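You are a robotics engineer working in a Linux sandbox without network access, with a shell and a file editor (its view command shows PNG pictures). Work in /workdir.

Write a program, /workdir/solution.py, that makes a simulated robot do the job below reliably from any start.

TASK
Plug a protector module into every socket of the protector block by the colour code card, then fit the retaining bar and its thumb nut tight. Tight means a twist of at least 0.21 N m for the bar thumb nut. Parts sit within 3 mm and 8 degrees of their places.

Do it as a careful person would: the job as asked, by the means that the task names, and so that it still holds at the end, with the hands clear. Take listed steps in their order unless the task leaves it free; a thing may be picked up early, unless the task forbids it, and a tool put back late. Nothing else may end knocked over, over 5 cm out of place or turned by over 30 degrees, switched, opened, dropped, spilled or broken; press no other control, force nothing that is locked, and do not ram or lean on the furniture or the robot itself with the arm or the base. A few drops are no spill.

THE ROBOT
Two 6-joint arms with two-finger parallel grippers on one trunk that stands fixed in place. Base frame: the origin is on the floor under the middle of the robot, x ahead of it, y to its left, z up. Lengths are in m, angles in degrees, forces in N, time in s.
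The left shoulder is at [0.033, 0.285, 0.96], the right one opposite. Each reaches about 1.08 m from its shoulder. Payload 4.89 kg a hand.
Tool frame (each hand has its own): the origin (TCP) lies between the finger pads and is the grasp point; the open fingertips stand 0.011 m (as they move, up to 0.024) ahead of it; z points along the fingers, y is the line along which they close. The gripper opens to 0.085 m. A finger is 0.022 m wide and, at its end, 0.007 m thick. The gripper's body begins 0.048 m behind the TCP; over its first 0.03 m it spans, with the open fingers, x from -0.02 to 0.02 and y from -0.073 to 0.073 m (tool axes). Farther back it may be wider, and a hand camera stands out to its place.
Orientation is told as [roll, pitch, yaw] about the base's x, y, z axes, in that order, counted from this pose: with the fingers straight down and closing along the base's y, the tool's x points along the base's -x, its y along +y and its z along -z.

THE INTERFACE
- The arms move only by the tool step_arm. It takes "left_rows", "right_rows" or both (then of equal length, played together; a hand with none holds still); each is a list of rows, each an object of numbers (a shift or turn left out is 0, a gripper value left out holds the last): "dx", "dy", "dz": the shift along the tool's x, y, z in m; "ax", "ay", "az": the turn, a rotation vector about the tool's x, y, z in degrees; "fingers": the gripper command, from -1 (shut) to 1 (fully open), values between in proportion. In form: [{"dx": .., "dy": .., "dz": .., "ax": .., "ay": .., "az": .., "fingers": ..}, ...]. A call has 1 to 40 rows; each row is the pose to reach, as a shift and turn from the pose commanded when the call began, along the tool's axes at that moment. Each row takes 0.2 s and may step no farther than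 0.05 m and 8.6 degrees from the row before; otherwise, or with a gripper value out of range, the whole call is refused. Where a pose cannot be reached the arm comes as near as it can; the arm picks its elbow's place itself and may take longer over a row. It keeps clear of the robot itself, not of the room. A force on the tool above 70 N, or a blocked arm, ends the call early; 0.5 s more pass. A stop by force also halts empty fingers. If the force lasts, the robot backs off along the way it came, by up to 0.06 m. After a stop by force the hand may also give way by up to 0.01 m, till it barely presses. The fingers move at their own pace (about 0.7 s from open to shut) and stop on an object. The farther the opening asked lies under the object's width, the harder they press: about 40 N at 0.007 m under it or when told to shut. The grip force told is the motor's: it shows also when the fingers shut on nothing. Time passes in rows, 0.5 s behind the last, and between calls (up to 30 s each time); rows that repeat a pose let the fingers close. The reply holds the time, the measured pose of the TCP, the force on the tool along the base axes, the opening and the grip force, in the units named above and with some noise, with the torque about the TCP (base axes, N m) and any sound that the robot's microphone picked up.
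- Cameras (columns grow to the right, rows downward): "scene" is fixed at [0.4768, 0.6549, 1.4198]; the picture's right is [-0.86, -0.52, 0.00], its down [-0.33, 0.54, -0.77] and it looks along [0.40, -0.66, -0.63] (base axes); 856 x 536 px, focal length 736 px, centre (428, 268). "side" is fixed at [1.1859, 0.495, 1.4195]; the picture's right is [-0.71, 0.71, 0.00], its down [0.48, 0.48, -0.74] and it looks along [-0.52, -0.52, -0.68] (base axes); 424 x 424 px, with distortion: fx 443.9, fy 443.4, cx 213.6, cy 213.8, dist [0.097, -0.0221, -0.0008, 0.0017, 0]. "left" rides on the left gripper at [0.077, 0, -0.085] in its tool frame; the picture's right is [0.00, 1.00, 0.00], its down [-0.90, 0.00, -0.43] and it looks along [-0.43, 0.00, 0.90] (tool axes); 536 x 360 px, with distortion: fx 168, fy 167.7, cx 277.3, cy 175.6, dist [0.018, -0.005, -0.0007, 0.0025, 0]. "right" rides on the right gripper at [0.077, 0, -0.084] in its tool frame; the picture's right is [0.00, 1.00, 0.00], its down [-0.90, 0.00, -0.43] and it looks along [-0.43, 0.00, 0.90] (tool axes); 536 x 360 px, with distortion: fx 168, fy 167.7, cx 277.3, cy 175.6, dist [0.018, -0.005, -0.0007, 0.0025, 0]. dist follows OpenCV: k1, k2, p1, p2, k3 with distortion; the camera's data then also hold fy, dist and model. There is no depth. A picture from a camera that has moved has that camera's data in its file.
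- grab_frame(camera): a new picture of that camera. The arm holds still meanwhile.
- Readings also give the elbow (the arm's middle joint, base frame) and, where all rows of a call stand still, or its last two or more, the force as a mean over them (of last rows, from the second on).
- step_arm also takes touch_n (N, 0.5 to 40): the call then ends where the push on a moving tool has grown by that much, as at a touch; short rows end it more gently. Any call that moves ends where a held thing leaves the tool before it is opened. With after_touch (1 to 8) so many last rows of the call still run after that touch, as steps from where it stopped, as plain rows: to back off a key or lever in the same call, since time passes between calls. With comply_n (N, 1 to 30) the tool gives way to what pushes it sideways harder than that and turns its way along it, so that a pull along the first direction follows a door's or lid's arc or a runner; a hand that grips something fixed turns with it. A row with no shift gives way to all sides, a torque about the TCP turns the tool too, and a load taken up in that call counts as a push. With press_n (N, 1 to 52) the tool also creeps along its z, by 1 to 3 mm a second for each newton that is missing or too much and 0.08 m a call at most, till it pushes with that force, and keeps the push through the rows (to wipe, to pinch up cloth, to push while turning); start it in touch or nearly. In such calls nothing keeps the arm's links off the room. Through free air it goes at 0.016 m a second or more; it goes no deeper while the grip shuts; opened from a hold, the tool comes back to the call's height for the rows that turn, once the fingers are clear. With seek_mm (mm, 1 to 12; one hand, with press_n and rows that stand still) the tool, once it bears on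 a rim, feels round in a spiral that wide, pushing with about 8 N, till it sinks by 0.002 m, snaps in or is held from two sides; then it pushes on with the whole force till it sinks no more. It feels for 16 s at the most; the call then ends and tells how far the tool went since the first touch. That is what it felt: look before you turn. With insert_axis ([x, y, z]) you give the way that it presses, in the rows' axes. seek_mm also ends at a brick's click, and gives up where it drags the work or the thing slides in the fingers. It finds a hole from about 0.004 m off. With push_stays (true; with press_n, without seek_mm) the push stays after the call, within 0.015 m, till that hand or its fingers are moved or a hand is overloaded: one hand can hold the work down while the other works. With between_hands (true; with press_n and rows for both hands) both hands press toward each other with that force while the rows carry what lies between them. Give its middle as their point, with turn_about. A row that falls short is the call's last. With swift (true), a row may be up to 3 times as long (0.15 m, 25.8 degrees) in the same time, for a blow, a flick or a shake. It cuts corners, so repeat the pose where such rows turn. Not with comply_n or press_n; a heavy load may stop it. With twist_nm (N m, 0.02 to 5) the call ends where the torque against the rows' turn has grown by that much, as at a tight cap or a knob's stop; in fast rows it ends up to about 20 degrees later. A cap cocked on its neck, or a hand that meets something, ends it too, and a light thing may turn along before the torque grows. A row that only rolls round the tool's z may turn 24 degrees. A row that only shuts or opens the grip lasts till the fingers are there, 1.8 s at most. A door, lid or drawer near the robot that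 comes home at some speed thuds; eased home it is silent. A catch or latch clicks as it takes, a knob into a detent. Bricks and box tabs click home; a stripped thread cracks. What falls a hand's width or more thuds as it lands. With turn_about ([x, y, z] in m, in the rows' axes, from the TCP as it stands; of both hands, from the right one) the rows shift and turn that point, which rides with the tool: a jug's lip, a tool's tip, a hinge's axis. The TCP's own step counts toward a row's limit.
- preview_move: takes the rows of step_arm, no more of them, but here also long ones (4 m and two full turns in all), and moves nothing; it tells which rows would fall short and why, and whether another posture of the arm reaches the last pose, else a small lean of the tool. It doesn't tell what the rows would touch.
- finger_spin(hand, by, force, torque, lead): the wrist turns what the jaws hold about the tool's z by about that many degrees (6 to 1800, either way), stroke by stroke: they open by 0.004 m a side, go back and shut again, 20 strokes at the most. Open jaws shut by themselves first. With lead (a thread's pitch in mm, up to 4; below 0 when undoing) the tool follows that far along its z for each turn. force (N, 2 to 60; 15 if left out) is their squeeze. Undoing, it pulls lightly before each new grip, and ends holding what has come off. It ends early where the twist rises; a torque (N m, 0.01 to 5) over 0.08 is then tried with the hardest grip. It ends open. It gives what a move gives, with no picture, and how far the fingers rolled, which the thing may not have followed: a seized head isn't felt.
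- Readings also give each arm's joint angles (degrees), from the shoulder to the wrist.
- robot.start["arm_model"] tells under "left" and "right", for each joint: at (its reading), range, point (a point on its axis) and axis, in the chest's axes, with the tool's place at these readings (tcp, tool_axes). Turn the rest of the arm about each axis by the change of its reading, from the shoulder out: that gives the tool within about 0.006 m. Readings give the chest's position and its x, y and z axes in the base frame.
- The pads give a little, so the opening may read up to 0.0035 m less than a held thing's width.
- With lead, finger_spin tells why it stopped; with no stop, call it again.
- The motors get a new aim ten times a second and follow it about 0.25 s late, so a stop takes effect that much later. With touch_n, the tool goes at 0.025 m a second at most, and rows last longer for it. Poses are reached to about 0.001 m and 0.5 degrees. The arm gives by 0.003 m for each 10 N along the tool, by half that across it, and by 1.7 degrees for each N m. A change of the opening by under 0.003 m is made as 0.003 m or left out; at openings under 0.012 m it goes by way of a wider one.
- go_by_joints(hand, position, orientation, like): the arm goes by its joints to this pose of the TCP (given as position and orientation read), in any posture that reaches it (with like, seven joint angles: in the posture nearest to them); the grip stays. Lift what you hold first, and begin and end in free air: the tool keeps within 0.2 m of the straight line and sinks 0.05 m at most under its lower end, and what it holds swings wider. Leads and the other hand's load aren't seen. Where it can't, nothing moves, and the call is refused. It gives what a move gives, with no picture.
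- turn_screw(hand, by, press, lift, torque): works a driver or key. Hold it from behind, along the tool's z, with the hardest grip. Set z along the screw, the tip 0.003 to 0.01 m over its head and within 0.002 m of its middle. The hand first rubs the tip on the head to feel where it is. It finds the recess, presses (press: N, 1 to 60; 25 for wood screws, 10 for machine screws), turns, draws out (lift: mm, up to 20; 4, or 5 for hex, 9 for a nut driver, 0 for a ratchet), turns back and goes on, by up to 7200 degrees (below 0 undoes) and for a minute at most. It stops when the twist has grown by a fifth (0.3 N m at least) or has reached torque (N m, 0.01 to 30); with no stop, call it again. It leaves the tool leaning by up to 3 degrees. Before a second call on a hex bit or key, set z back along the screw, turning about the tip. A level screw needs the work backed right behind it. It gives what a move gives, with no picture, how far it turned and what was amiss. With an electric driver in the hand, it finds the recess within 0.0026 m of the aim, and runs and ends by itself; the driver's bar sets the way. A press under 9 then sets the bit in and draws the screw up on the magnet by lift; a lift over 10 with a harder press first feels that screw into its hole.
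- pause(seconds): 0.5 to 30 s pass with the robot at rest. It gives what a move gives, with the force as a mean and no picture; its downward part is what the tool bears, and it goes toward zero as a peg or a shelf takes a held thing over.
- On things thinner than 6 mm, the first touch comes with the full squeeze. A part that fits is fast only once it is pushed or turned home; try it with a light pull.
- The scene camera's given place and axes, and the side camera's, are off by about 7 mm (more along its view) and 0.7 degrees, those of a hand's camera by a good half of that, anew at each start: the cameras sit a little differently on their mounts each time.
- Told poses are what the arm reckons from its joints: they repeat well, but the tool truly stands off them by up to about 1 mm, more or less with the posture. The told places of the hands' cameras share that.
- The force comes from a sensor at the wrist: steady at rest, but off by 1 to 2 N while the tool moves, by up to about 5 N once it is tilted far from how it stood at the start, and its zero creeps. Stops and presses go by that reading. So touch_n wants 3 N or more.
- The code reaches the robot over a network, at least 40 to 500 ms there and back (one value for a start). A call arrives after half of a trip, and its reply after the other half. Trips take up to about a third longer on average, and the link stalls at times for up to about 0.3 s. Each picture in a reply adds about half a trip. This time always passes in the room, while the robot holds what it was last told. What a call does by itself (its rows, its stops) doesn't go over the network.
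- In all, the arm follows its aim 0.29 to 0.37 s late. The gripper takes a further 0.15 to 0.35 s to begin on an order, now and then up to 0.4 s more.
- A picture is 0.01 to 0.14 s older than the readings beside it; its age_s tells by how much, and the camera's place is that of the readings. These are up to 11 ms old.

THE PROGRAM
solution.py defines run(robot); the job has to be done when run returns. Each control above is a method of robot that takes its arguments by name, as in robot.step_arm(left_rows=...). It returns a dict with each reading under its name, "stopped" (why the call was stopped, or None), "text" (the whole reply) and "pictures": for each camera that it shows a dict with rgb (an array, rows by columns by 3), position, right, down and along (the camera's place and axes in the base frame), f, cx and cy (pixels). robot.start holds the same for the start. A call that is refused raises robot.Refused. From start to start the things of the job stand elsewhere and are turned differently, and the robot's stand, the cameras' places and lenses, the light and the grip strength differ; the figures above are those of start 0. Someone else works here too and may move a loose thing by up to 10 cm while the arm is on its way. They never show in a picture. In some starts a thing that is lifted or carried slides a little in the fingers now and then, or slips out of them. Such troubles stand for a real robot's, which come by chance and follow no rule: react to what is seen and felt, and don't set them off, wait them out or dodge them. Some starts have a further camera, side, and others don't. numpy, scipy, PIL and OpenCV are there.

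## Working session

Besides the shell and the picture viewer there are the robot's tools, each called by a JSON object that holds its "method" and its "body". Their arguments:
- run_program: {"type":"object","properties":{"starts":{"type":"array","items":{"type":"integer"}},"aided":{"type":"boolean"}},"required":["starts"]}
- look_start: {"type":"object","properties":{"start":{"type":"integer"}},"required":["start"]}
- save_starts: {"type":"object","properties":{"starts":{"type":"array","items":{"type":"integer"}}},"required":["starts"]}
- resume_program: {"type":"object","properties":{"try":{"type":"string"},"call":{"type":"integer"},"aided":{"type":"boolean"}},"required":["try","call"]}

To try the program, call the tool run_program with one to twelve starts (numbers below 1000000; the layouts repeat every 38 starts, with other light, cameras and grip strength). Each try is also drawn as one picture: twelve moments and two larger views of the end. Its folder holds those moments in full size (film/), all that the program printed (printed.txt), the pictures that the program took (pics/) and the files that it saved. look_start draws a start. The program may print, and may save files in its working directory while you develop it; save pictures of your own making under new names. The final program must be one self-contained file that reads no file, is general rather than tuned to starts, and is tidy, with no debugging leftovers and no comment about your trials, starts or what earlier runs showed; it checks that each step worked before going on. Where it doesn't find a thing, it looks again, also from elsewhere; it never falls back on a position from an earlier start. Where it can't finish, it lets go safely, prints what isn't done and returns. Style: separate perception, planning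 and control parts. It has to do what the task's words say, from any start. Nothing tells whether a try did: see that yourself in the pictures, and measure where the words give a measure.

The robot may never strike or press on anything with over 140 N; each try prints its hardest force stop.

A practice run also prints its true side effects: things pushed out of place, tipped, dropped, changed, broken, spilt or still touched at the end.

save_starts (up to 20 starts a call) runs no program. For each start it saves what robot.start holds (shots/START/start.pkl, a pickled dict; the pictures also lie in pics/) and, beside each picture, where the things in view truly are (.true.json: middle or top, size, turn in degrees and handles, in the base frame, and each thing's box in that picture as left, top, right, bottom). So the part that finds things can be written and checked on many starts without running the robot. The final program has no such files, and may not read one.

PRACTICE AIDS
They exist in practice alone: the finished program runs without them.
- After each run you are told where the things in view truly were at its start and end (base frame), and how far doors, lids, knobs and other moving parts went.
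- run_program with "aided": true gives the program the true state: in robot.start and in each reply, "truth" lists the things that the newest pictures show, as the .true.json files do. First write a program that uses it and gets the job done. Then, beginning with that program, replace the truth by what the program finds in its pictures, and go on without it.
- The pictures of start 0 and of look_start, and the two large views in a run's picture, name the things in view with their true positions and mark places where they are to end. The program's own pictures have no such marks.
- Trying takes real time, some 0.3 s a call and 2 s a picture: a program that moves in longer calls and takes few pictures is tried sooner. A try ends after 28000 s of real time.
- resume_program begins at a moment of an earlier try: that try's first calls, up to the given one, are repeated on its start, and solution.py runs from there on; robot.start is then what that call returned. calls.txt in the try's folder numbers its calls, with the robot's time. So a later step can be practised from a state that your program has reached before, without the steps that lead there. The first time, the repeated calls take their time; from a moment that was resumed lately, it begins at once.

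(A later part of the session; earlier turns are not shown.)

```bash
cd /workdir; cat src/25_things.py src/24_volume.py
```

```text
# ---- The things of the job ----

class Thing:
    """Something on the bench. It may sit on a support, and then moves with that."""

    name, solid = "thing", Boxes()
    colour, coloured = None, Boxes()  # the colour by which it stands out, and the part that has it
    symmetries = np.array([np.eye(4), turn("z", 180)])
    sure = 0.6  # the score of a fit from which on the thing counts as seen

    def __init__(self, pose):
        self.pose, self.support = pose, None
        self.fast = False  # whether it has snapped into its seat
        self.tumbled = False  # whether it was lost, and so may lie in any attitude

    @property
    def place(self):
        return self.pose[:3, 3]

    def shape(self):
        return self.solid.at(self.pose)

    def offset(self, pose):
        """How far the thing is from a pose, at its worst corner and by its nearest like pose."""
        corners = self.solid.at(pose).corners()
        return min(norm(self.solid.at(like).corners() - corners, axis=2).max()
                   for like in self.pose @ self.symmetries)

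    def edges(self, pose, eye):
        """The edges that the thing shows at a pose to an eye."""
        return silhouette(self.solid, pose, eye, "any")

    def sightings(self, world, pictures, around):
        """Pairs of a fit and a support for this thing, about a pose on the bench."""
        return []

    def shoves(self, length):
        """Ways to push the thing that far: the point pushed, the direction and the pose after."""
        middle = self.shape().corners().mean((0, 1))
        for bearing in range(0, 360, 15):
            way = turn("z", bearing)[:3, 0]
            yield middle, way, raised(self.pose, length, way)

    def astray(self):
        """Whether the thing is farther from where it was found than it may be left."""
        return False


class Block(Thing):
    name, solid = "protector block", BLOCK
    marks = np.concatenate([
        rectangle(*np.divide(BLOCK_FACE, MM), "any", 4),
        placed(rectangle(3.2, 7, "black"),
               *(socket @ shift(x * MM) for socket in SOCKETS for x in (-4.5, 4.5)))])

    def edges(self, pose, eye):
        return placed(self.marks, pose)

    def sightings(self, world, pictures, around):
        top = raised(around, BLOCK_HEIGHT) @ turn("z", yaw_of(self.pose))
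        found = find_flat(pictures, block_pattern, top, 0.55, range(-60, 61, 3), 2 * MM, 6)
        yield world.best_fit(self, pictures, [pose for _, pose in found]), None

    def read(self, pictures):
        """The service printed at each socket; None unless all are clear."""
        words = [read_service(pictures, self.pose @ shift(*np.array(label_places(socket)[1]) * MM),
                              29.6, BLOCK_POSTS.at(self.pose)) for socket in SOCKETS]
        return words if all(words) else None


class Card(Thing):
    name, solid, sure = "colour code card", CARD, 0.52
    marks = np.concatenate([
        rectangle(*np.divide(CARD_SIZE, MM), "any", 8),
        placed(rectangle(27, 22, "black", 4), *(shift(x * MM, y * MM) for x, y in SWATCHES))])

    def edges(self, pose, eye):
        return placed(self.marks, pose @ CARD_FACE)

    def sightings(self, world, pictures, around):
        """The card is taken to face the robot more or less."""
        facing = np.degrees(np.arctan2(around[1, 3], around[0, 3])) - 90
        planes = [around @ turn("z", facing + yaw) @ shift(y=depth) @ CARD_FACE
                  for yaw in range(-48, 49, 8) for depth in np.arange(0.02, 0.26, 0.02)]
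        for picture in pictures:
            _, face = max((find_flat([picture], card_pattern, plane, (0.8, 0.15), [0], 3 * MM)[0]
                           for plane in planes), key=lambda found: found[0])
            middle = picture.on_level(picture.project(face[:3, 3]), world.bench + CARD_FACE[2, 3])
            pose = level(*middle[:2], world.bench, yaw_of(face))
            yield world.fit(self, pictures, level_slack(pose, 12 * MM, 8), pose), None

    def read(self, pictures):
        """The colour printed beside each service; None unless all are clear."""
        face = self.pose @ CARD_FACE
        code = {read_service(pictures, face @ shift((x + 51.5) * MM, y * MM), 65):
                colour_at(pictures, apply(face, np.array([[x, y, 0]]) * MM)) for x, y in SWATCHES}
        return code if set(code) == set(SERVICES) and set(code.values()) == set(COLOURS) else None


class Holder(Thing):
    name, solid = "module holder", HOLDER
    marks = np.concatenate([
        rectangle(170, 124, "any", 8),
        placed(rectangle(22, 18, "any", 3), *(shift(*pocket[:2, 3]) for pocket in POCKETS))])

    def edges(self, pose, eye):
        return placed(self.marks, pose)

    def sightings(self, world, pictures, around):
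        top = raised(around, HOLDER_HEIGHT) @ turn("z", yaw_of(self.pose))
        found = find_flat(pictures, holder_pattern, top, 0.85, range(-88, 92, 4), 2 * MM, 8,
                          world.shapes(world.group(self)))
        yield world.best_fit(self, pictures, [pose for _, pose in found]), None


class Bar(Thing):
    name, solid, colour = "retaining bar", BAR, "hole"
    marks = np.concatenate([
        rectangle(250, 28, "any", 6), placed(circle(8, "black"), *POSTS),
        placed(edge((125, -13, 0), (125, 13, 0), (1, 0, 0), "any"), *Thing.symmetries)])

    def edges(self, pose, eye):
        return placed(self.marks, pose @ BAR_TOP)

    def sightings(self, world, pictures, around):
        if self.tumbled:
            yield self.fallen(world, pictures, around), None
        for height in (REST_HEIGHT, 0):
            found = find_flat(pictures, bar_pattern, raised(around, height) @ BAR_TOP, 0.6,
                              range(0, 180, 2), 2 * MM, 8, world.shapes(world.group(self)))
            yield world.best_fit(self, pictures, [pose @ inv(BAR_TOP) for _, pose in found]), None

    def fallen(self, world, pictures, around):
        """The best fit for a bar that lies anyhow, from any two of its holes."""
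        holes, poses = world.volume(self, pictures, around[:3, 3], 0.44, 2.5 * MM).spots(1.5), []
        for first, second in itertools.permutations(holes, 2):
            way = unit(second - first)
            poses += [shift(*first) @ frame(np.cross(UP, way), UP - way[2] * way) @ shift(ahead)
                      @ turn("x", roll) @ inv(BAR_TOP)
                      for ahead in (0, POST_PITCH) for roll in range(-75, 76, 25)
                      if abs(norm(second - first) - POST_PITCH - ahead) < 4 * MM]
        return max((world.free_fit(self, pictures, pose) for pose in poses),
                   default=Fit(0.0, self.pose))

    def shoves(self, length):
        """Pushed at one end, the bar swings about the far saddle of its rest."""
        for flip, side in itertools.product(self.symmetries, (1, -1)):
            saddle, lever = self.pose @ flip @ shift(-77 * MM), 185 * MM
            swing = saddle @ turn("z", side * np.degrees(length / lever)) @ inv(saddle)
            yield apply(saddle, lever * X), side * saddle[:3, 1], swing @ self.pose


class Rest(Thing):
    name, solid = "bar's rest", REST

    def __init__(self, pose):
        super().__init__(pose)
        self.home = pose

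    def edges(self, pose, eye):
        return np.zeros((0, 4, 3))

    def astray(self):
        return distance(self.pose, self.home) > 35 * MM or angle(self.pose, self.home) > 20


class Nut(Thing):
    name, solid, colour, coloured, sure = "thumb nut", NUT, "brass", NUT, 0.45
    symmetries = np.array([turn("z", yaw) for yaw in range(0, 360, 15)])

    def edges(self, pose, eye):
        return np.concatenate([silhouette(NUT, pose, eye, "brass"),
                               placed(circle(5, "black"), pose @ NUT_TOP)])

    def sightings(self, world, pictures, around):
        for ground, span, support in world.grounds(around):
            poses = [shift(*spot[:2], ground[2, 3])
                     for spot in dark_spots(pictures, raised(ground, 22 * MM), span, world.shapes())
                     if any(colour_at([p], spot + Boxes.SIGNS * 4 * MM) == "brass"
                            for p in pictures)]
            yield world.best_fit(self, pictures, poses, 10 * MM, 0), support


class Module(Thing):
    solid, coloured = MODULE, MODULE_CASE
    core = np.array([(x, 0, z) for x in (-5, 0, 5) for z in (11, 17, 24, 31)]) * MM

    def __init__(self, pose, colour):
        super().__init__(pose)
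        self.colour, self.name = colour, f"{colour} module"

    def edges(self, pose, eye):
        return np.concatenate([silhouette(MODULE_CASE, pose, eye, self.colour),
                               silhouette(MODULE_PINS, pose, eye, "brass", MODULE)])

    def sightings(self, world, pictures, around):
        holder, others = world.one(Holder), union(module.shape() for module in world.all(Module))
        for pose in holder.pose @ POCKETS if holder else ():
            if (MODULE.at(pose).gap(others) > 0
                    and colour_at(pictures, apply(pose, self.core), others) == self.colour):
                yield world.fit(self, pictures, level_slack(pose, MM, 0), pose), holder
        known = world.shapes()
        for ground, span, support in world.grounds(around):
            spots = dark_spots(pictures, raised(ground, 12 * MM), span, known)
            for spot in sorted(spots, key=lambda spot: norm(spot - self.place)):
                if colour_at(pictures, spot + Boxes.SIGNS * 2 * MM, known) == self.colour:
                    yield self.lying(world, pictures, spot, ground[2, 3]), support

    def lying(self, world, pictures, spot, height):
        """The best fit for a module that lies about a spot, on ground of that height."""
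        known = world.shapes()
        nearest = sorted((p for p in pictures if p.shows(spot[None], known)[0]),
                         key=lambda p: norm(p.eye - spot))

        def best(fits):
            return max((found for found in fits if MODULE.at(found.pose).gap(known) > -3.5 * MM),
                       default=Fit(0.0, self.pose))

        rough = best(world.fit(self, nearest[:3], slack(13 * MM, 16, shift(*spot)),
                               level(*spot[:2], height, yaw) @ ON_FACE)
                     for yaw in range(0, 360, 30))
        if rough.score < 0.25:
            return rough
        foot = rough.pose @ inv(ON_FACE)
        return best(world.fit(self, nearest[:5], slack(8 * MM, 12, foot), foot @ flip @ lie)
                    for flip in self.symmetries for lie in (ON_FACE, ON_EDGE))


class World:
    """What is known of the bench: its height, the things on it, and the thing in a hand."""

    def __init__(self):
        self.bench = BENCH_HEIGHT
        self.things = []
        self.missing = []  # things to be looked for, each about its last pose
        self.absent = []  # things that were looked for in vain
        self.hold = None  # the step by which a hand holds a thing
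        self.seen = np.zeros((0, 3))  # points of the bench where things of the job have been

    def all(self, kind):
        return [thing for thing in self.things if isinstance(thing, kind)]

    def one(self, kind):
        return next(iter(self.all(kind)), None)

    def group(self, thing):
        """A thing and all that rides on it."""
        return [thing] + [other for other in self.things if other.support is thing]

    def move(self, thing, pose):
        change = pose @ inv(thing.pose)
        for member in self.group(thing):
            member.pose = change @ member.pose

    def put(self, thing, pose, support=None):
        self.forget(thing)
        self.move(thing, pose)
        thing.support = support
        self.things.append(thing)
        self.seen = np.r_[self.seen, thing.shape().corners().reshape(-1, 3)]

    def forget(self, thing):
        self.things = [other for other in self.things if other is not thing]
        self.missing = [other for other in self.missing if other is not thing]
        self.absent = [other for other in self.absent if other is not thing]

    def lose(self, thing):
        self.forget(thing)
        self.missing.append(thing)
        thing.tumbled, thing.fast = True, False

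    def lift(self, hold):
        self.hold, hold.thing.fast = hold, False
        self.forget(hold.thing)
        for member in self.group(hold.thing):
            member.support = None

    def inset(self, point):
        """How far a point lies inside the part of the bench where things have been."""
        outline = cv2.convexHull(self.seen[:, :2].astype(np.float32))
        return cv2.pointPolygonTest(outline, tuple(map(float, point[:2])), True)

    def shapes(self, ignore=()):
        return union(thing.shape() for thing in self.things if thing not in ignore)

    def obstacles(self, floor, ignore=()):
        """The known things, a floor that high on the bench, and the clutter beyond the work."""
        solid = box(6000, 6000, (-100, floor / MM))
        if len(self.seen):
            right, (far, left, _) = self.seen[:, 1].min() / MM - 130, self.seen.max(0) / MM + 100
            tall = (0, TALL_CLUTTER / MM)
            solid += (box((far, 3000), 6000, tall) + box(6000, (left, 3000), tall)
                      + box(6000, (-3000, right), tall))
        return self.shapes(ignore) + solid.at(shift(z=self.bench))

    def grounds(self, around):
        """The level squares where a small thing may lie: middle, span and whose top it is."""
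        return [(around, 0.5, None)] + [(thing.pose, 0.24, thing)
                                        for thing in self.all((Holder, Block))]

    def fit(self, thing, pictures, freedom, pose=None, **options):
        """Fits a thing, together with what rides on it, from its own or another pose."""
        group = self.group(thing)
        seats = [(member, inv(thing.pose) @ member.pose) for member in group]
        body = union(member.solid.at(seat) for member, seat in seats).grown(-0.4 * MM)

        def outline(at, picture):
            rows = np.concatenate([member.edges(at @ seat, picture.eye) for member, seat in seats])
            return rows[body.at(at).hit(picture.eye, rows[:, 0] - picture.eye) > 0.995]

        return fit(pictures, outline, thing.pose if pose is None else pose, freedom,
                   self.shapes(group), **options)

    def best_fit(self, thing, pictures, poses, reach=4 * MM, degrees=3):
        return max((self.fit(thing, pictures, level_slack(pose, reach, degrees), pose)
                    for pose in poses), default=Fit(0.0, thing.pose))

    def free_fit(self, thing, pictures, pose):
        """Fits a thing with freedom in all directions; sinking into others counts against it."""
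        corners = thing.solid.corners()
        reaches = [3 * MM] * 3 + [0.2] + [min(0.2, 0.012 / np.ptp(corners[..., 0]))] * 2
        for order in ((0, 1, 2, 3, 4, 5), (2, 4, 5, 0, 1, 3)):
            middle = pose @ shift(*corners.mean((0, 1)))
            found = self.fit(thing, pictures, [(middle, np.diag(reaches)[k]) for k in order], pose)
            pose = found.pose
        others = self.obstacles(0, [thing.support, *self.group(thing)])
        found.score += 50 * min(0, thing.solid.at(pose).gap(others) + MM)
        return found

    def volume(self, thing, pictures, point, span, step):
        """Where the pictures show the colour of a missing thing, about a point."""
        alike = union(other.shape() for other in self.things if other.colour == thing.colour)
        return Volume(pictures, thing.colour, shift(*point[:2], self.bench), span, step,
                      self.shapes(), alike)

    def make_out(self, thing, pictures, spot, count=12):
        """The best fit for a missing thing about a spot, in any attitude."""
        volume = self.volume(thing, pictures, spot, 0.12, 2 * MM)
        spot = min(volume.spots(), key=lambda other: norm(other - spot), default=spot)
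        return max(self.free_fit(thing, pictures, pose)
                   for pose in volume.poses(thing.coloured, spot, count))

    def under(self, pose):
        """The thing that would support something at a pose; None for the bench."""
        return next((base for base in self.all((Block, Holder))
                     if base.shape().hit(pose[:3, 3], -UP) < np.inf), None)

    def recognise(self, pictures, point):
        """Puts in place each missing thing that the pictures show about a point."""
        unseen = set()
        for thing in list(self.missing):
            if thing.name not in unseen:
                sightings = thing.sightings(self, pictures, shift(*point[:2], self.bench))
                if not any(self.accept(thing, *sighting) for sighting in sightings):
                    unseen.add(thing.name)

    def accept(self, thing, found, support):
        """Puts a missing thing at a fitted pose if that is convincing; tells whether it is."""
        whole = len(thing.edges(found.pose, found.pose[:3, 3] + (0.05, 0.05, 0.2)))
        others = self.shapes([support, *self.group(thing)])
        convincing = (found.score > thing.sure and found.count > 1.2 * whole
                      and thing.solid.at(found.pose).gap(others) > -6 * MM)
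        if convincing:
            self.put(thing, found.pose, support)
        return convincing


# ---- Finding a small thing in any attitude, from the space that its colour fills ----

SECTORS = {"red": (0, 22), "brass": (44, 16), "green": (125, 40), "blue": (220, 30)}  # of hue


def tint(picture, colour):
    """How much each pixel looks like that colour, or like a small dark hole, from 0 to 1."""
    if colour == "hole":
        tone, ring = blur(picture.tone, 1), cv2.circle(np.zeros((15, 15), np.uint8), (7, 7), 7, 1)
        return np.clip((cv2.erode(tone, ring) - tone - 0.05) / 0.15, 0, 1)
    hue, saturation, value = cv2.split(cv2.cvtColor(blur(picture.rgb, 0.6), cv2.COLOR_RGB2HSV))
    vivid = np.clip((saturation * value / (value + 12) - 0.22) / 0.15, 0, 1)
    if colour == "black":
        return (1 - vivid) * np.clip((0.65 - value / np.quantile(value, 0.8)) / 0.15, 0, 1)
    middle, half = SECTORS[colour]
    return vivid * (np.abs((hue - middle + 180) % 360 - 180) < half)


@functools.cache
def attitudes():
    """Turns that are spread evenly over all ways for a thing with two like sides to lie."""
    tips = np.degrees(np.arccos(np.linspace(1, -1, 160)))
    return np.array([turn("z", 137.5 * k) @ turn("y", tip) @ turn("z", spin)
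                     for k, tip in enumerate(tips) for spin in range(0, 180, 20)])


class Volume:
    """A grid over a square of the bench; high where an unknown thing of some colour may be."""

    HEIGHT = 0.09

    def __init__(self, pictures, colour, around, span, step, known, alike):
        counts = np.ceil(np.array([span, span, self.HEIGHT]) / step).astype(int)
        self.origin, self.step = apply(around, (-span / 2, -span / 2, 0)), step
        points = self.origin + step * np.moveaxis(np.indices(counts), 0, -1).reshape(-1, 3)
        votes = [self.votes(picture, colour, points, known, alike) for picture in pictures]
        taken = known.grown(-MM).contains(points)
        self.grid = np.where(taken, -1.5, np.mean(votes, 0)).reshape(counts)

    @staticmethod
    def votes(picture, colour, points, known, alike):
        """Speaks for points that show the colour, less so in front of known things alike."""
        rays = picture.rays(np.moveaxis(np.indices(picture.size)[:, ::2, ::2], 0, -1))
        hidden = (known + picture.own()).hit(picture.eye, rays)
        worth = np.where(np.isinf(alike.grown(MM).hit(picture.eye, rays)), 1.0, 0.4)
        pixels = np.rint(picture.project(points)).astype(int)
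        inside = ((pixels >= 0) & (pixels < picture.size)).all(1)
        column, row = (pixels * inside[:, None]).T
        seen = inside & (apply(inv(picture.pose), points)[:, 2] < hidden[column // 2, row // 2])
        shown = tint(picture, colour)[row, column]
        return np.where(seen, shown * worth[column // 2, row // 2] - 1.5 * (1 - shown), 0.0)

    def spots(self, size=6):
        """The middles of the filled lumps that stand apart, when blurred by that many mm."""
        near, wide = (gaussian_filter(np.maximum(self.grid, 0), scale * size * MM / self.step)
                      for scale in (1, 3.3))
        peaks = near == maximum_filter(near, round(24 * MM / self.step))
        return self.origin + self.step * np.argwhere(peaks & (near > np.maximum(0.2, 2 * wide)))

    def poses(self, solid, spot, count):
        """The distinct poses in which a solid best fills the lump about a spot, and no more."""
        inner, outer = (creases(solid.grown(margin * MM))[:, 0] for margin in (-1.5, 2))
        inner, outer, middle = inner[::len(inner) // 50], outer[::len(outer) // 50], inner.mean(0)
        rim = round(0.04 / self.step)
        grid = np.pad(self.grid, rim, constant_values=-1.5)
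        spill = np.maximum(grid, -0.5)

        def index(vectors):
            return np.rint(vectors / self.step).astype(int) @ grid.strides // grid.itemsize

        places = spot + np.array(list(itertools.product(range(-4, 5), repeat=3))) * self.step
        starts, found = index(places - self.origin + rim * self.step)[:, None], []
        for attitude in attitudes() @ shift(*-middle):
            scores = (grid.flat[starts + index(apply(attitude, inner))].mean(1)
                      - spill.flat[starts + index(apply(attitude, outer))].mean(1))
            found.append(Fit(scores.max(), shift(*places[scores.argmax()]) @ attitude))
        distinct = []
        for pose in (candidate.pose for candidate in sorted(found, reverse=True)[:300]):
            if len(distinct) < count and all(
                    cdist(apply(pose, inner), apply(other, inner)).min(1).max() > 7 * MM
                    for other in distinct):
                distinct.append(pose)
        return distinct
```

```bash
cd /workdir; cat src/62_mover.py src/64_hands.py
```

```text
class Mover:
    """Takes the hands from pose to pose, and minds what they hold."""

    def __init__(self, rig, planner):
        self.rig, self.planner, self.world = rig, planner, planner.world

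    def load(self, hand):
        hold = self.world.hold
        return hold.thing.solid.at(inv(hold.grasp.tool)) if hold and hold.hand == hand else Boxes()

    def solid(self, hand, opening=None):
        return hand_solid(round(opening or self.rig.opening(hand), 3)) + self.load(hand)

    def travel(self, hand, goal, opening=None, alone=True):
        """Goes to a pose by a clear way. Unless they are to meet, the other hand makes room."""
        other = OTHER[hand]
        if alone:
            self.park(other)
        path = self.planner.path(hand, self.rig.pose(hand), goal, self.solid(hand, opening),
                                 self.solid(other).at(self.rig.pose(other)))
        if distance(self.rig.pose(hand), path[0]) > 0.02 and opening is not None:
            self.glide(hand, path[:1])
        self.glide(hand, path, opening=opening)

    def glide(self, hand, path, speed=0.22, opening=None):
        stopped = self.rig.follow(hand, path, speed, opening)
        self.check_hold()
        if stopped or distance(self.rig.pose(hand), path[-1]) > 8 * MM:
            raise Trouble(f"the {hand} hand did not get through ({stopped or 'it fell short'})")

    def feel(self, hand, goal, **how):
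        touched = self.rig.feel(hand, goal, **how)
        self.check_hold()
        return touched

    def withdraw(self, hand, way=UP, length=0.045):
        self.glide(hand, [raised(self.rig.pose(hand), length, way)], speed=0.07)

    def park(self, hand):
        if distance(self.rig.pose(hand), self.planner.rest(hand)) > 0.02:
            self.travel(hand, self.planner.rest(hand), alone=False)

    def check_hold(self):
        """Keeps track of the held thing, and notices if it has left the fingers."""
        hold = self.world.hold
        if not hold:
            return
        hold.thing.pose = self.rig.pose(hold.hand) @ inv(hold.grasp.tool)
        if ("left the tool" in (self.rig.reading["stopped"] or "")
                or self.rig.opening(hold.hand) < hold.grasp.width - 3.5 * MM):
            self.world.hold = None
            self.world.lose(hold.thing)
            self.rig.grip(hold.hand, hold.grasp.width + 6 * MM)
            raise Trouble(f"the {hold.thing.name} slipped out of the {hold.hand} hand")


class Lookout:
    """Moves the hand cameras about to find things and to keep the world up to date."""

    def __init__(self, mover):
        self.mover, self.rig = mover, mover.rig
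        self.planner, self.world = mover.planner, mover.world

    def picture(self, hand):
        picture = self.rig.picture(hand)
        picture.load = self.mover.load(hand).grown(2 * MM).at(picture.tool)
        return picture

    def view(self, point, hands=HANDS, opening=FULLY_OPEN, **how):
        """A picture of a point by the best placed hand, in a list; empty if none gets there."""
        if self.world.hold:
            hands, opening = [self.world.hold.hand], None
        views = []
        for hand in hands:
            cost, pose = self.planner.view(hand, self.rig.joints(hand),
                                           self.mover.solid(hand, opening), point, **how)
            if pose is not None:
                views.append((cost + 50 * distance(pose, self.rig.pose(hand)), hand, pose))
        if not views:
            return []
        _, hand, pose = min(views)
        self.mover.travel(hand, pose, opening)
        return [self.picture(hand)]

    def circle(self, point, count=5, reach=0.17):
        """Pictures of a point from all round."""
        return sum((self.view(point, reach=reach, side=leaning(bearing, 35)[:3, 2])
                    for bearing in 180 + np.arange(count) * 360 / count), [])

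    def sight_block(self, hand, guesses):
        """Looks at guessed poses of the block, then all over the bench, till it is in mid view."""
        height, told = self.world.bench + BLOCK_HEIGHT, self.rig.told_mounts[hand]
        for guess in [*guesses, *(shift(x, y, height) for x in (0.8, 0.6) for y in (0.2, -0.1))]:
            for lean in (0, -0.3, 0.3):
                pictures = self.view(guess[:3, 3], [hand], side=(lean, 0, 1), yaw=0)
                if not pictures:
                    break
                mount_from_fingers(pictures, told)
                _, pose = find_block(pictures[0], shift(*guess[:3, 3]), 0.6)
                if len(socket_marks(pictures[0], pose, 3 * MM)) >= 3:
                    if distance(pose, guess) < 0.04:
                        return pose, pictures
                    guess = pose
        raise Trouble("the protector block was not found")

    def study_block(self, hand, guesses):
        """Measures the block and the hand's camera mount from several sides."""
        told, outward = self.rig.told_mounts[hand], self.planner.arms[hand].mirror
        for _ in range(4):
            pose, pictures = self.sight_block(hand, guesses)
            for opening, side, yaw in ((0.04, (0, -0.2, 1), 95), (0.025, (-0.7, 0, 1), 0),
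                                       (FULLY_OPEN, (0, 0.4, 1), -95)):
                pictures += self.view(pose[:3, 3], [hand], opening, side=outward * side,
                                      yaw=outward[1] * yaw)
            mount_from_fingers(pictures, told)
            pose, sound = calibrate(pictures, told, pose)
            if len(sound) >= 3 and pictures[-1] in sound:
                return pose, sound
            guesses = [pose]
        raise Trouble("the protector block could not be measured")

    def read(self, thing, face, pictures, hands=HANDS):
        """What is printed on a thing's face; more pictures are taken till that is clear."""
        for yaw in (0, 90, -90, 45, -45, 135, -135):
            if reading := thing.read(pictures):
                return reading
            side = turn("z", yaw / 4)[:3, :3] @ face[:3, 2] + UP - 0.3 * X
            pictures = pictures + self.view(face[:3, 3], hands, side=side, yaw=yaw)
        raise Trouble(f"the {thing.name} could not be read")

    def search(self):
        """Looks for each missing thing, and gives up on those that it cannot find."""
        world = self.world
        while world.missing:
            thing = world.missing[0]
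            self.seek(thing)
            if thing in world.missing:
                world.forget(thing)
                world.absent.append(thing)

    def seek(self, thing):
        """Looks in widening rings about where a thing was, till it is found."""
        world, pictures, studied = self.world, [], []
        middle = np.r_[thing.place[:2], world.bench + 0.02]
        points = [middle + radius * turn("z", 360 * k / count)[:3, 1]
                  for radius, count in ((0.08, 4), (0.19, 6), (0.32, 8)) for k in range(count)]
        for point in points[:4] + [point for point in points[4:] if world.inset(point) > -0.2]:
            picture = self.view(point, reach=0.21)
            pictures += picture
            if picture and len(pictures) >= 4:
                focus = middle if len(pictures) == 4 else point
                pictures.sort(key=lambda picture: norm(picture.eye - focus))
                if isinstance(thing, (Module, Nut)) and len(studied) < 8:
                    self.study(thing, pictures[:4], focus, studied)
                world.recognise(pictures[:4], focus)
                if thing in world.missing and thing.support:
                    world.accept(thing, world.best_fit(thing, pictures[:4], [thing.pose]),
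                                 thing.support)
            if thing not in world.missing:
                return

    def study(self, thing, pictures, focus, studied):
        """Has a close look from all round at the likeliest lumps of a small thing's colour."""
        world = self.world
        spots = [spot for spot in world.volume(thing, pictures, focus, 0.36, 4 * MM).spots()
                 if world.inset(spot) > -0.15 and all(norm(spot - old) > 0.02 for old in studied)]
        spots.sort(key=lambda spot: norm(spot - thing.place)
                   - world.make_out(thing, pictures, spot, count=5).score)
        for spot in spots[:2]:
            studied.append(spot)
            if close_ups := self.circle(spot):
                found = world.make_out(thing, close_ups, spot)
                note("studied", thing, found, len(spots))
                if world.accept(thing, found, world.under(found.pose)):
                    return

    def confirm(self, thing, picture):
        """Measures a thing afresh from close by, and notices if it has gone from its place."""
        for part in filter(None, (thing.support, thing)):
            near, wide = (functools.partial(self.world.best_fit, part, [picture], [part.pose],
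                                            reach * MM, degrees)
                          for reach, degrees in ((4, 4), (12, 12)))
            found = near()
            if found.score < part.sure:
                found = max(found, wide())
            note("confirm", part, found)
            if found.score < part.sure - 0.1:
                self.world.lose(part)
                raise Trouble(f"the {part.name} is not where it was")
            self.world.move(part, found.pose)

    def inspect(self, things):
        """Looks at the block from two sides, and notices if one of the things is not seated."""
        world, block = self.world, self.world.one(Block)
        pictures = sum((self.view(apply(block.pose, (side * 0.04, 0, 0.03)), reach=0.16,
                                  side=UP - 0.4 * X + 0.5 * side * block.pose[:3, 0])
                        for side in (-1, 1)), [])
        for picture in pictures:
            self.confirm(block, picture)
        for thing in things:
            found = world.free_fit(thing, pictures, thing.pose)
            note("inspected", thing, found, round(thing.offset(found.pose) / MM, 1))
            if (found.score < thing.sure - 0.05 or thing.offset(found.pose) > 7 * MM
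                    or found.pose[2, 3] > thing.place[2] + 2.5 * MM):
                world.lose(thing)
                raise Trouble(f"the {thing.name} does not look seated")

    def confirm_hold(self, picture, felt=False):
        """Measures how the held thing sits between the pads, where it may have slid.

        One picture tells little along its line of sight, so the thing is taken to have slid
        across that line, or more nearly on a level if its height has just been felt.
        """
        hold, bare, tool = self.world.hold, copy.copy(picture), picture.tool
        bare.load, pads = Boxes(), apply(tool, (0, 0, fingertip(hold.grasp.width)))
        slide = np.cross(unit(pads - picture.eye) - felt * UP, tool[:3, 1])
        plane = shift(*pads) @ frame(slide, tool[:3, 1])
        moves = shift(y=6 * MM), turn("z", 6), shift(x=(0.3 if felt else 1) * MM), turn("x", 0.5)
        found = self.world.fit(hold.thing, [bare], [(plane, motion_of(move)) for move in moves])
        note("held", hold.thing, found)
        if found.score > hold.thing.sure - 0.1:
            hold.grasp.tool = inv(found.pose) @ tool


class Hands:
    """Picks things up, hands them over, puts them in their seats and turns the nut."""

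    PUSH = 28  # newtons, to snap a module home
    TIGHT = 0.3  # newton metres, to be safely over what the nut needs
    # Where a seat is tried, in mm from where it is seen: a honeycomb, longest along the pads.
    NUDGES = sorted(((0.65 * x, 1.1 * y) for x in range(-6, 7) for y in range(-2, 3)
                     if (x + y) % 2 == 0), key=lambda nudge: np.hypot(nudge[0], 1.6 * nudge[1]))[:17]

    def __init__(self, lookout, router):
        self.lookout, self.router, self.mover = lookout, router, lookout.mover
        self.rig, self.planner, self.world = lookout.rig, lookout.planner, lookout.world

    def perform(self, step):
        try:
            if step.seat:
                self.place(step)
            elif self.world.hold:
                self.hand_over(step)
            else:
                self.pick(step)
        except Trouble:
            self.router.failures[step.kind] += 1
            raise

    def approach(self, step):
        """The access for a step as things stand, the tool's goal, and the solid that goes there."""
        pose = step.seat.pose(self.world) if step.seat else step.thing.pose
        access = self.router.access(step, pose, self.rig.joints(step.hand))
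        if access.pose is None:
            raise Trouble(f"the {step.hand} hand has no room for the {step.thing.name}")
        return (access, access.pose @ step.grasp.tool,
                self.mover.solid(step.hand, None if step.seat else access.opening))

    def arrive(self, step):
        """Brings a hand over the step's goal, as that is seen from there."""
        hand, seat = step.hand, step.seat
        access, tool, solid = self.approach(step)
        self.mover.travel(hand, self.planner.peek(hand, tool, solid),
                          None if seat else access.opening)
        picture = self.lookout.picture(hand)
        self.lookout.confirm(self.world.one(seat.support) if seat else step.thing, picture)
        if seat and seat.depth:
            self.lookout.confirm_hold(picture)
        access, tool, solid = self.approach(step)
        hover, now = self.planner.hover(tool, solid), self.rig.pose(hand)
        if distance(now, hover) > 3 * MM or angle(now, hover) > 3:
            self.mover.travel(hand, hover)
        if not seat and abs(self.rig.opening(hand) - access.opening) > 2.5 * MM:
            self.rig.grip(hand, access.opening)
        return access

    def close_in(self, step, pose):
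        """Feels its way from the hover to a grasp on a thing at that pose."""
        hand, grasp, rig = step.hand, step.grasp, self.rig
        tool, up = pose @ grasp.tool, pose[:3, :3] @ grasp.up
        tips = apply(tool, (0, 0, fingertip(grasp.width)))
        stops = (30, 6) if up[2] < 0.98 else (6,)
        if not any(self.mover.feel(hand, raised(tool, stop * MM, up)) for stop in stops):
            if grasp.lands and rig.opening(hand) > grasp.width + 8 * MM:
                rig.grip(hand, grasp.width + 5.5 * MM)
            opening = rig.opening(hand)
            self.mover.feel(hand, raised(rig.aimed(hand, tool, tips), -4 * MM * grasp.lands, up),
                            force=3.5, speed=0.012)
            if rig.opening(hand) > opening + 1.5 * MM:  # the tips have slid past what they met
                rig.grip(hand, rig.opening(hand) + 3 * MM)
                self.mover.withdraw(hand, up, 2 * MM)
        short = (rig.pose(hand) - tool)[:3, 3] @ up
        note("closed in", step.thing, round(short / MM, 1))
        if short > (6 if self.world.hold else 3) * MM:
            raise Trouble(f"the {hand} fingers met something on their way to the {step.thing.name}")
        return raised(pose, short * grasp.lands, up)

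    def take(self, step, pose):
        """Grasps a thing at that pose; gives the step with the grasp as it turned out."""
        grasp = step.grasp
        miss = inv(self.close_in(step, pose) @ grasp.tool) @ self.rig.pose(step.hand)
        width = self.rig.grip(step.hand, grasp.width - grasp.squeeze)
        note("took", step.thing, round((width - grasp.width) / MM, 1))
        if abs(width - grasp.width) > 3 * MM:
            raise Trouble(f"the {step.hand} hand missed the {step.thing.name}")
        tool = grasp.tool @ shift(x=miss[0, 3], z=miss[2, 3])
        return replace(step, grasp=replace(grasp, tool=tool))

    def pick(self, step):
        access = self.arrive(step)
        try:
            self.world.lift(self.take(step, access.pose))
        except Trouble:
            self.world.lose(step.thing)
            self.let_go(step.hand, access.opening)
            raise
        self.mover.withdraw(step.hand)

    def let_go(self, hand, opening, way=UP):
        self.rig.grip(hand, opening)
        self.mover.withdraw(hand, way)

    def hand_over(self, step):
        given = self.world.hold
        meeting = self.router.meeting(given, step)
        self.mover.travel(given.hand, meeting.giver)
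        pose = self.rig.pose(given.hand) @ inv(meeting.giver) @ meeting.pose
        ready = pose @ raised(step.grasp.tool, 0.045, step.grasp.up)
        self.mover.travel(step.hand, ready, meeting.opening, alone=False)
        try:
            self.world.hold = self.take(step, pose)
        except Trouble:
            self.let_go(step.hand, meeting.opening, pose[:3, :3] @ step.grasp.up)
            raise
        self.let_go(given.hand, given.grasp.width + 12 * MM,
                    (meeting.giver @ inv(given.grasp.tool))[:3, :3] @ given.grasp.up)

    def place(self, step):
        access = self.arrive(step)
        pose = self.insert(step, inv(step.seat.pose(self.world)) @ access.pose)
        self.world.hold, step.thing.fast = None, step.seat.snaps
        self.world.put(step.thing, pose, self.world.one(step.seat.support))
        self.let_go(step.hand, access.opening)

    def insert(self, step, flip):
        """Lowers the held thing into its seat. Where it meets the rim, it looks and tries anew.

        Beside a shallow seat the rim is touched first, to tell by how much the thing sinks.
        """
        hand, seat, grasp = step.hand, step.seat, step.grasp
        gauges = 0 < seat.depth < 7 * MM
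        for count, nudge in enumerate([(0, 3 * gauges), *self.NUDGES]):
            pose = seat.pose(self.world) @ flip
            short = self.lower(step, pose @ shift(*np.multiply(nudge, MM)))
            note("sunk", step.thing, round(short / MM, 1), self.rig.sounds.strip(), nudge)
            if (count or not gauges) and self.is_home(step, pose, short):
                return pose
            if not seat.depth or short > seat.depth + 5 * MM:
                break
            if not count and short > seat.depth - 4 * MM:
                grasp.tool = raised(grasp.tool, short - seat.depth)
            self.mover.withdraw(hand, length=seat.depth + 6 * MM)
            if count % 6 == 0:
                picture = self.lookout.picture(hand)
                self.lookout.confirm(self.world.one(seat.support), picture)
                self.lookout.confirm_hold(picture, felt=True)
        grasp.exact = False
        self.mover.withdraw(hand)
        raise Trouble(f"the {step.thing.name} did not go into its place")

    def is_home(self, step, pose, short):
        """Whether the held thing is in its seat. The bar may tip up in the fingers unfelt."""
        if step.seat.snaps:
            return "snap" in self.rig.sounds
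        if step.seat is BAR_SEAT and short < 4 * MM:
            self.lookout.confirm_hold(self.lookout.picture(step.hand))
            self.mover.check_hold()
            return angle(step.thing.pose, pose) < 1.5
        return short < (min(step.seat.depth / 2, 4 * MM) or 6 * MM)

    def lower(self, step, pose):
        """Pushes the held thing down to a pose; gives the height by which it stays short.

        The arm gives under the push, more along the tool than across it, and aims past by that.
        """
        hand, seat, tool = step.hand, step.seat, pose @ step.grasp.tool
        self.rig.sounds = ""
        if not self.mover.feel(hand, raised(tool, seat.depth + 6 * MM)):
            goal = self.rig.aimed(hand, tool, pose[:3, 3])
            force, past = (self.PUSH, 12 * MM) if seat.snaps else (4, 5 * MM)
            beyond = raised(goal, -past, goal[:3, :3] @ ((0.5, 0.5, 1) * goal[2, :3]))
            self.mover.feel(hand, beyond, force=force, speed=0.011,
                            then=[beyond, beyond, goal, goal])
        return step.thing.pose[2, 3] - pose[2, 3]

    def shove(self, shove):
        hand = shove.hand
        self.mover.travel(hand, self.planner.hover(shove.start, hand_solid(0)), opening=0)
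        self.mover.feel(hand, shove.start)
        if distance(self.rig.pose(hand), shove.start) < 3 * MM:
            self.mover.feel(hand, shove.end, force=10, then=[shove.end])
            self.world.move(shove.thing, shove.pose)
            self.mover.withdraw(hand, unit((shove.start - shove.end)[:3, 3]), 4 * MM)
        self.world.lose(shove.thing)
        self.mover.withdraw(hand)

    def tighten(self, step):
        """Runs the nut down its stud till the twist is reached twice in a row."""
        nut, stops = step.thing, ["", ""]
        self.close_in(step, self.arrive(step).pose)
        rise = self.rig.pose(step.hand)[2, 3] - nut.place[2]
        for _ in range(6):
            left = self.rig.pose(step.hand)[2, 3] - rise - NUT_HOME.pose(self.world)[2, 3]
            degrees = float(np.clip(360 * (left + 1.2 * MM) / THREAD_PITCH, 60, 900))
            stops.append(self.rig.call("finger_spin", hand=step.hand, by=degrees,
                                       lead=THREAD_PITCH / MM, torque=self.TIGHT) or "")
            note("spun", step.thing, stops[-1], self.rig.reading.get("fingers rolled"), self.rig.pose(step.hand)[2, 3])
            nut.fast = all("torque asked" in stop for stop in stops[-2:])
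            if nut.fast:
                break
        nut.pose = NUT_HOME.pose(self.world)
        self.mover.withdraw(step.hand)

    def abandon(self):
        """Sets the held thing down where it is, as a last resort."""
        hold, self.world.hold = self.world.hold, None
        self.rig.feel(hold.hand, raised(self.rig.pose(hold.hand),
                                        self.world.bench - hold.thing.shape().bottom()))
        self.world.lose(hold.thing)
        self.let_go(hold.hand, hold.grasp.width + 6 * MM)
```

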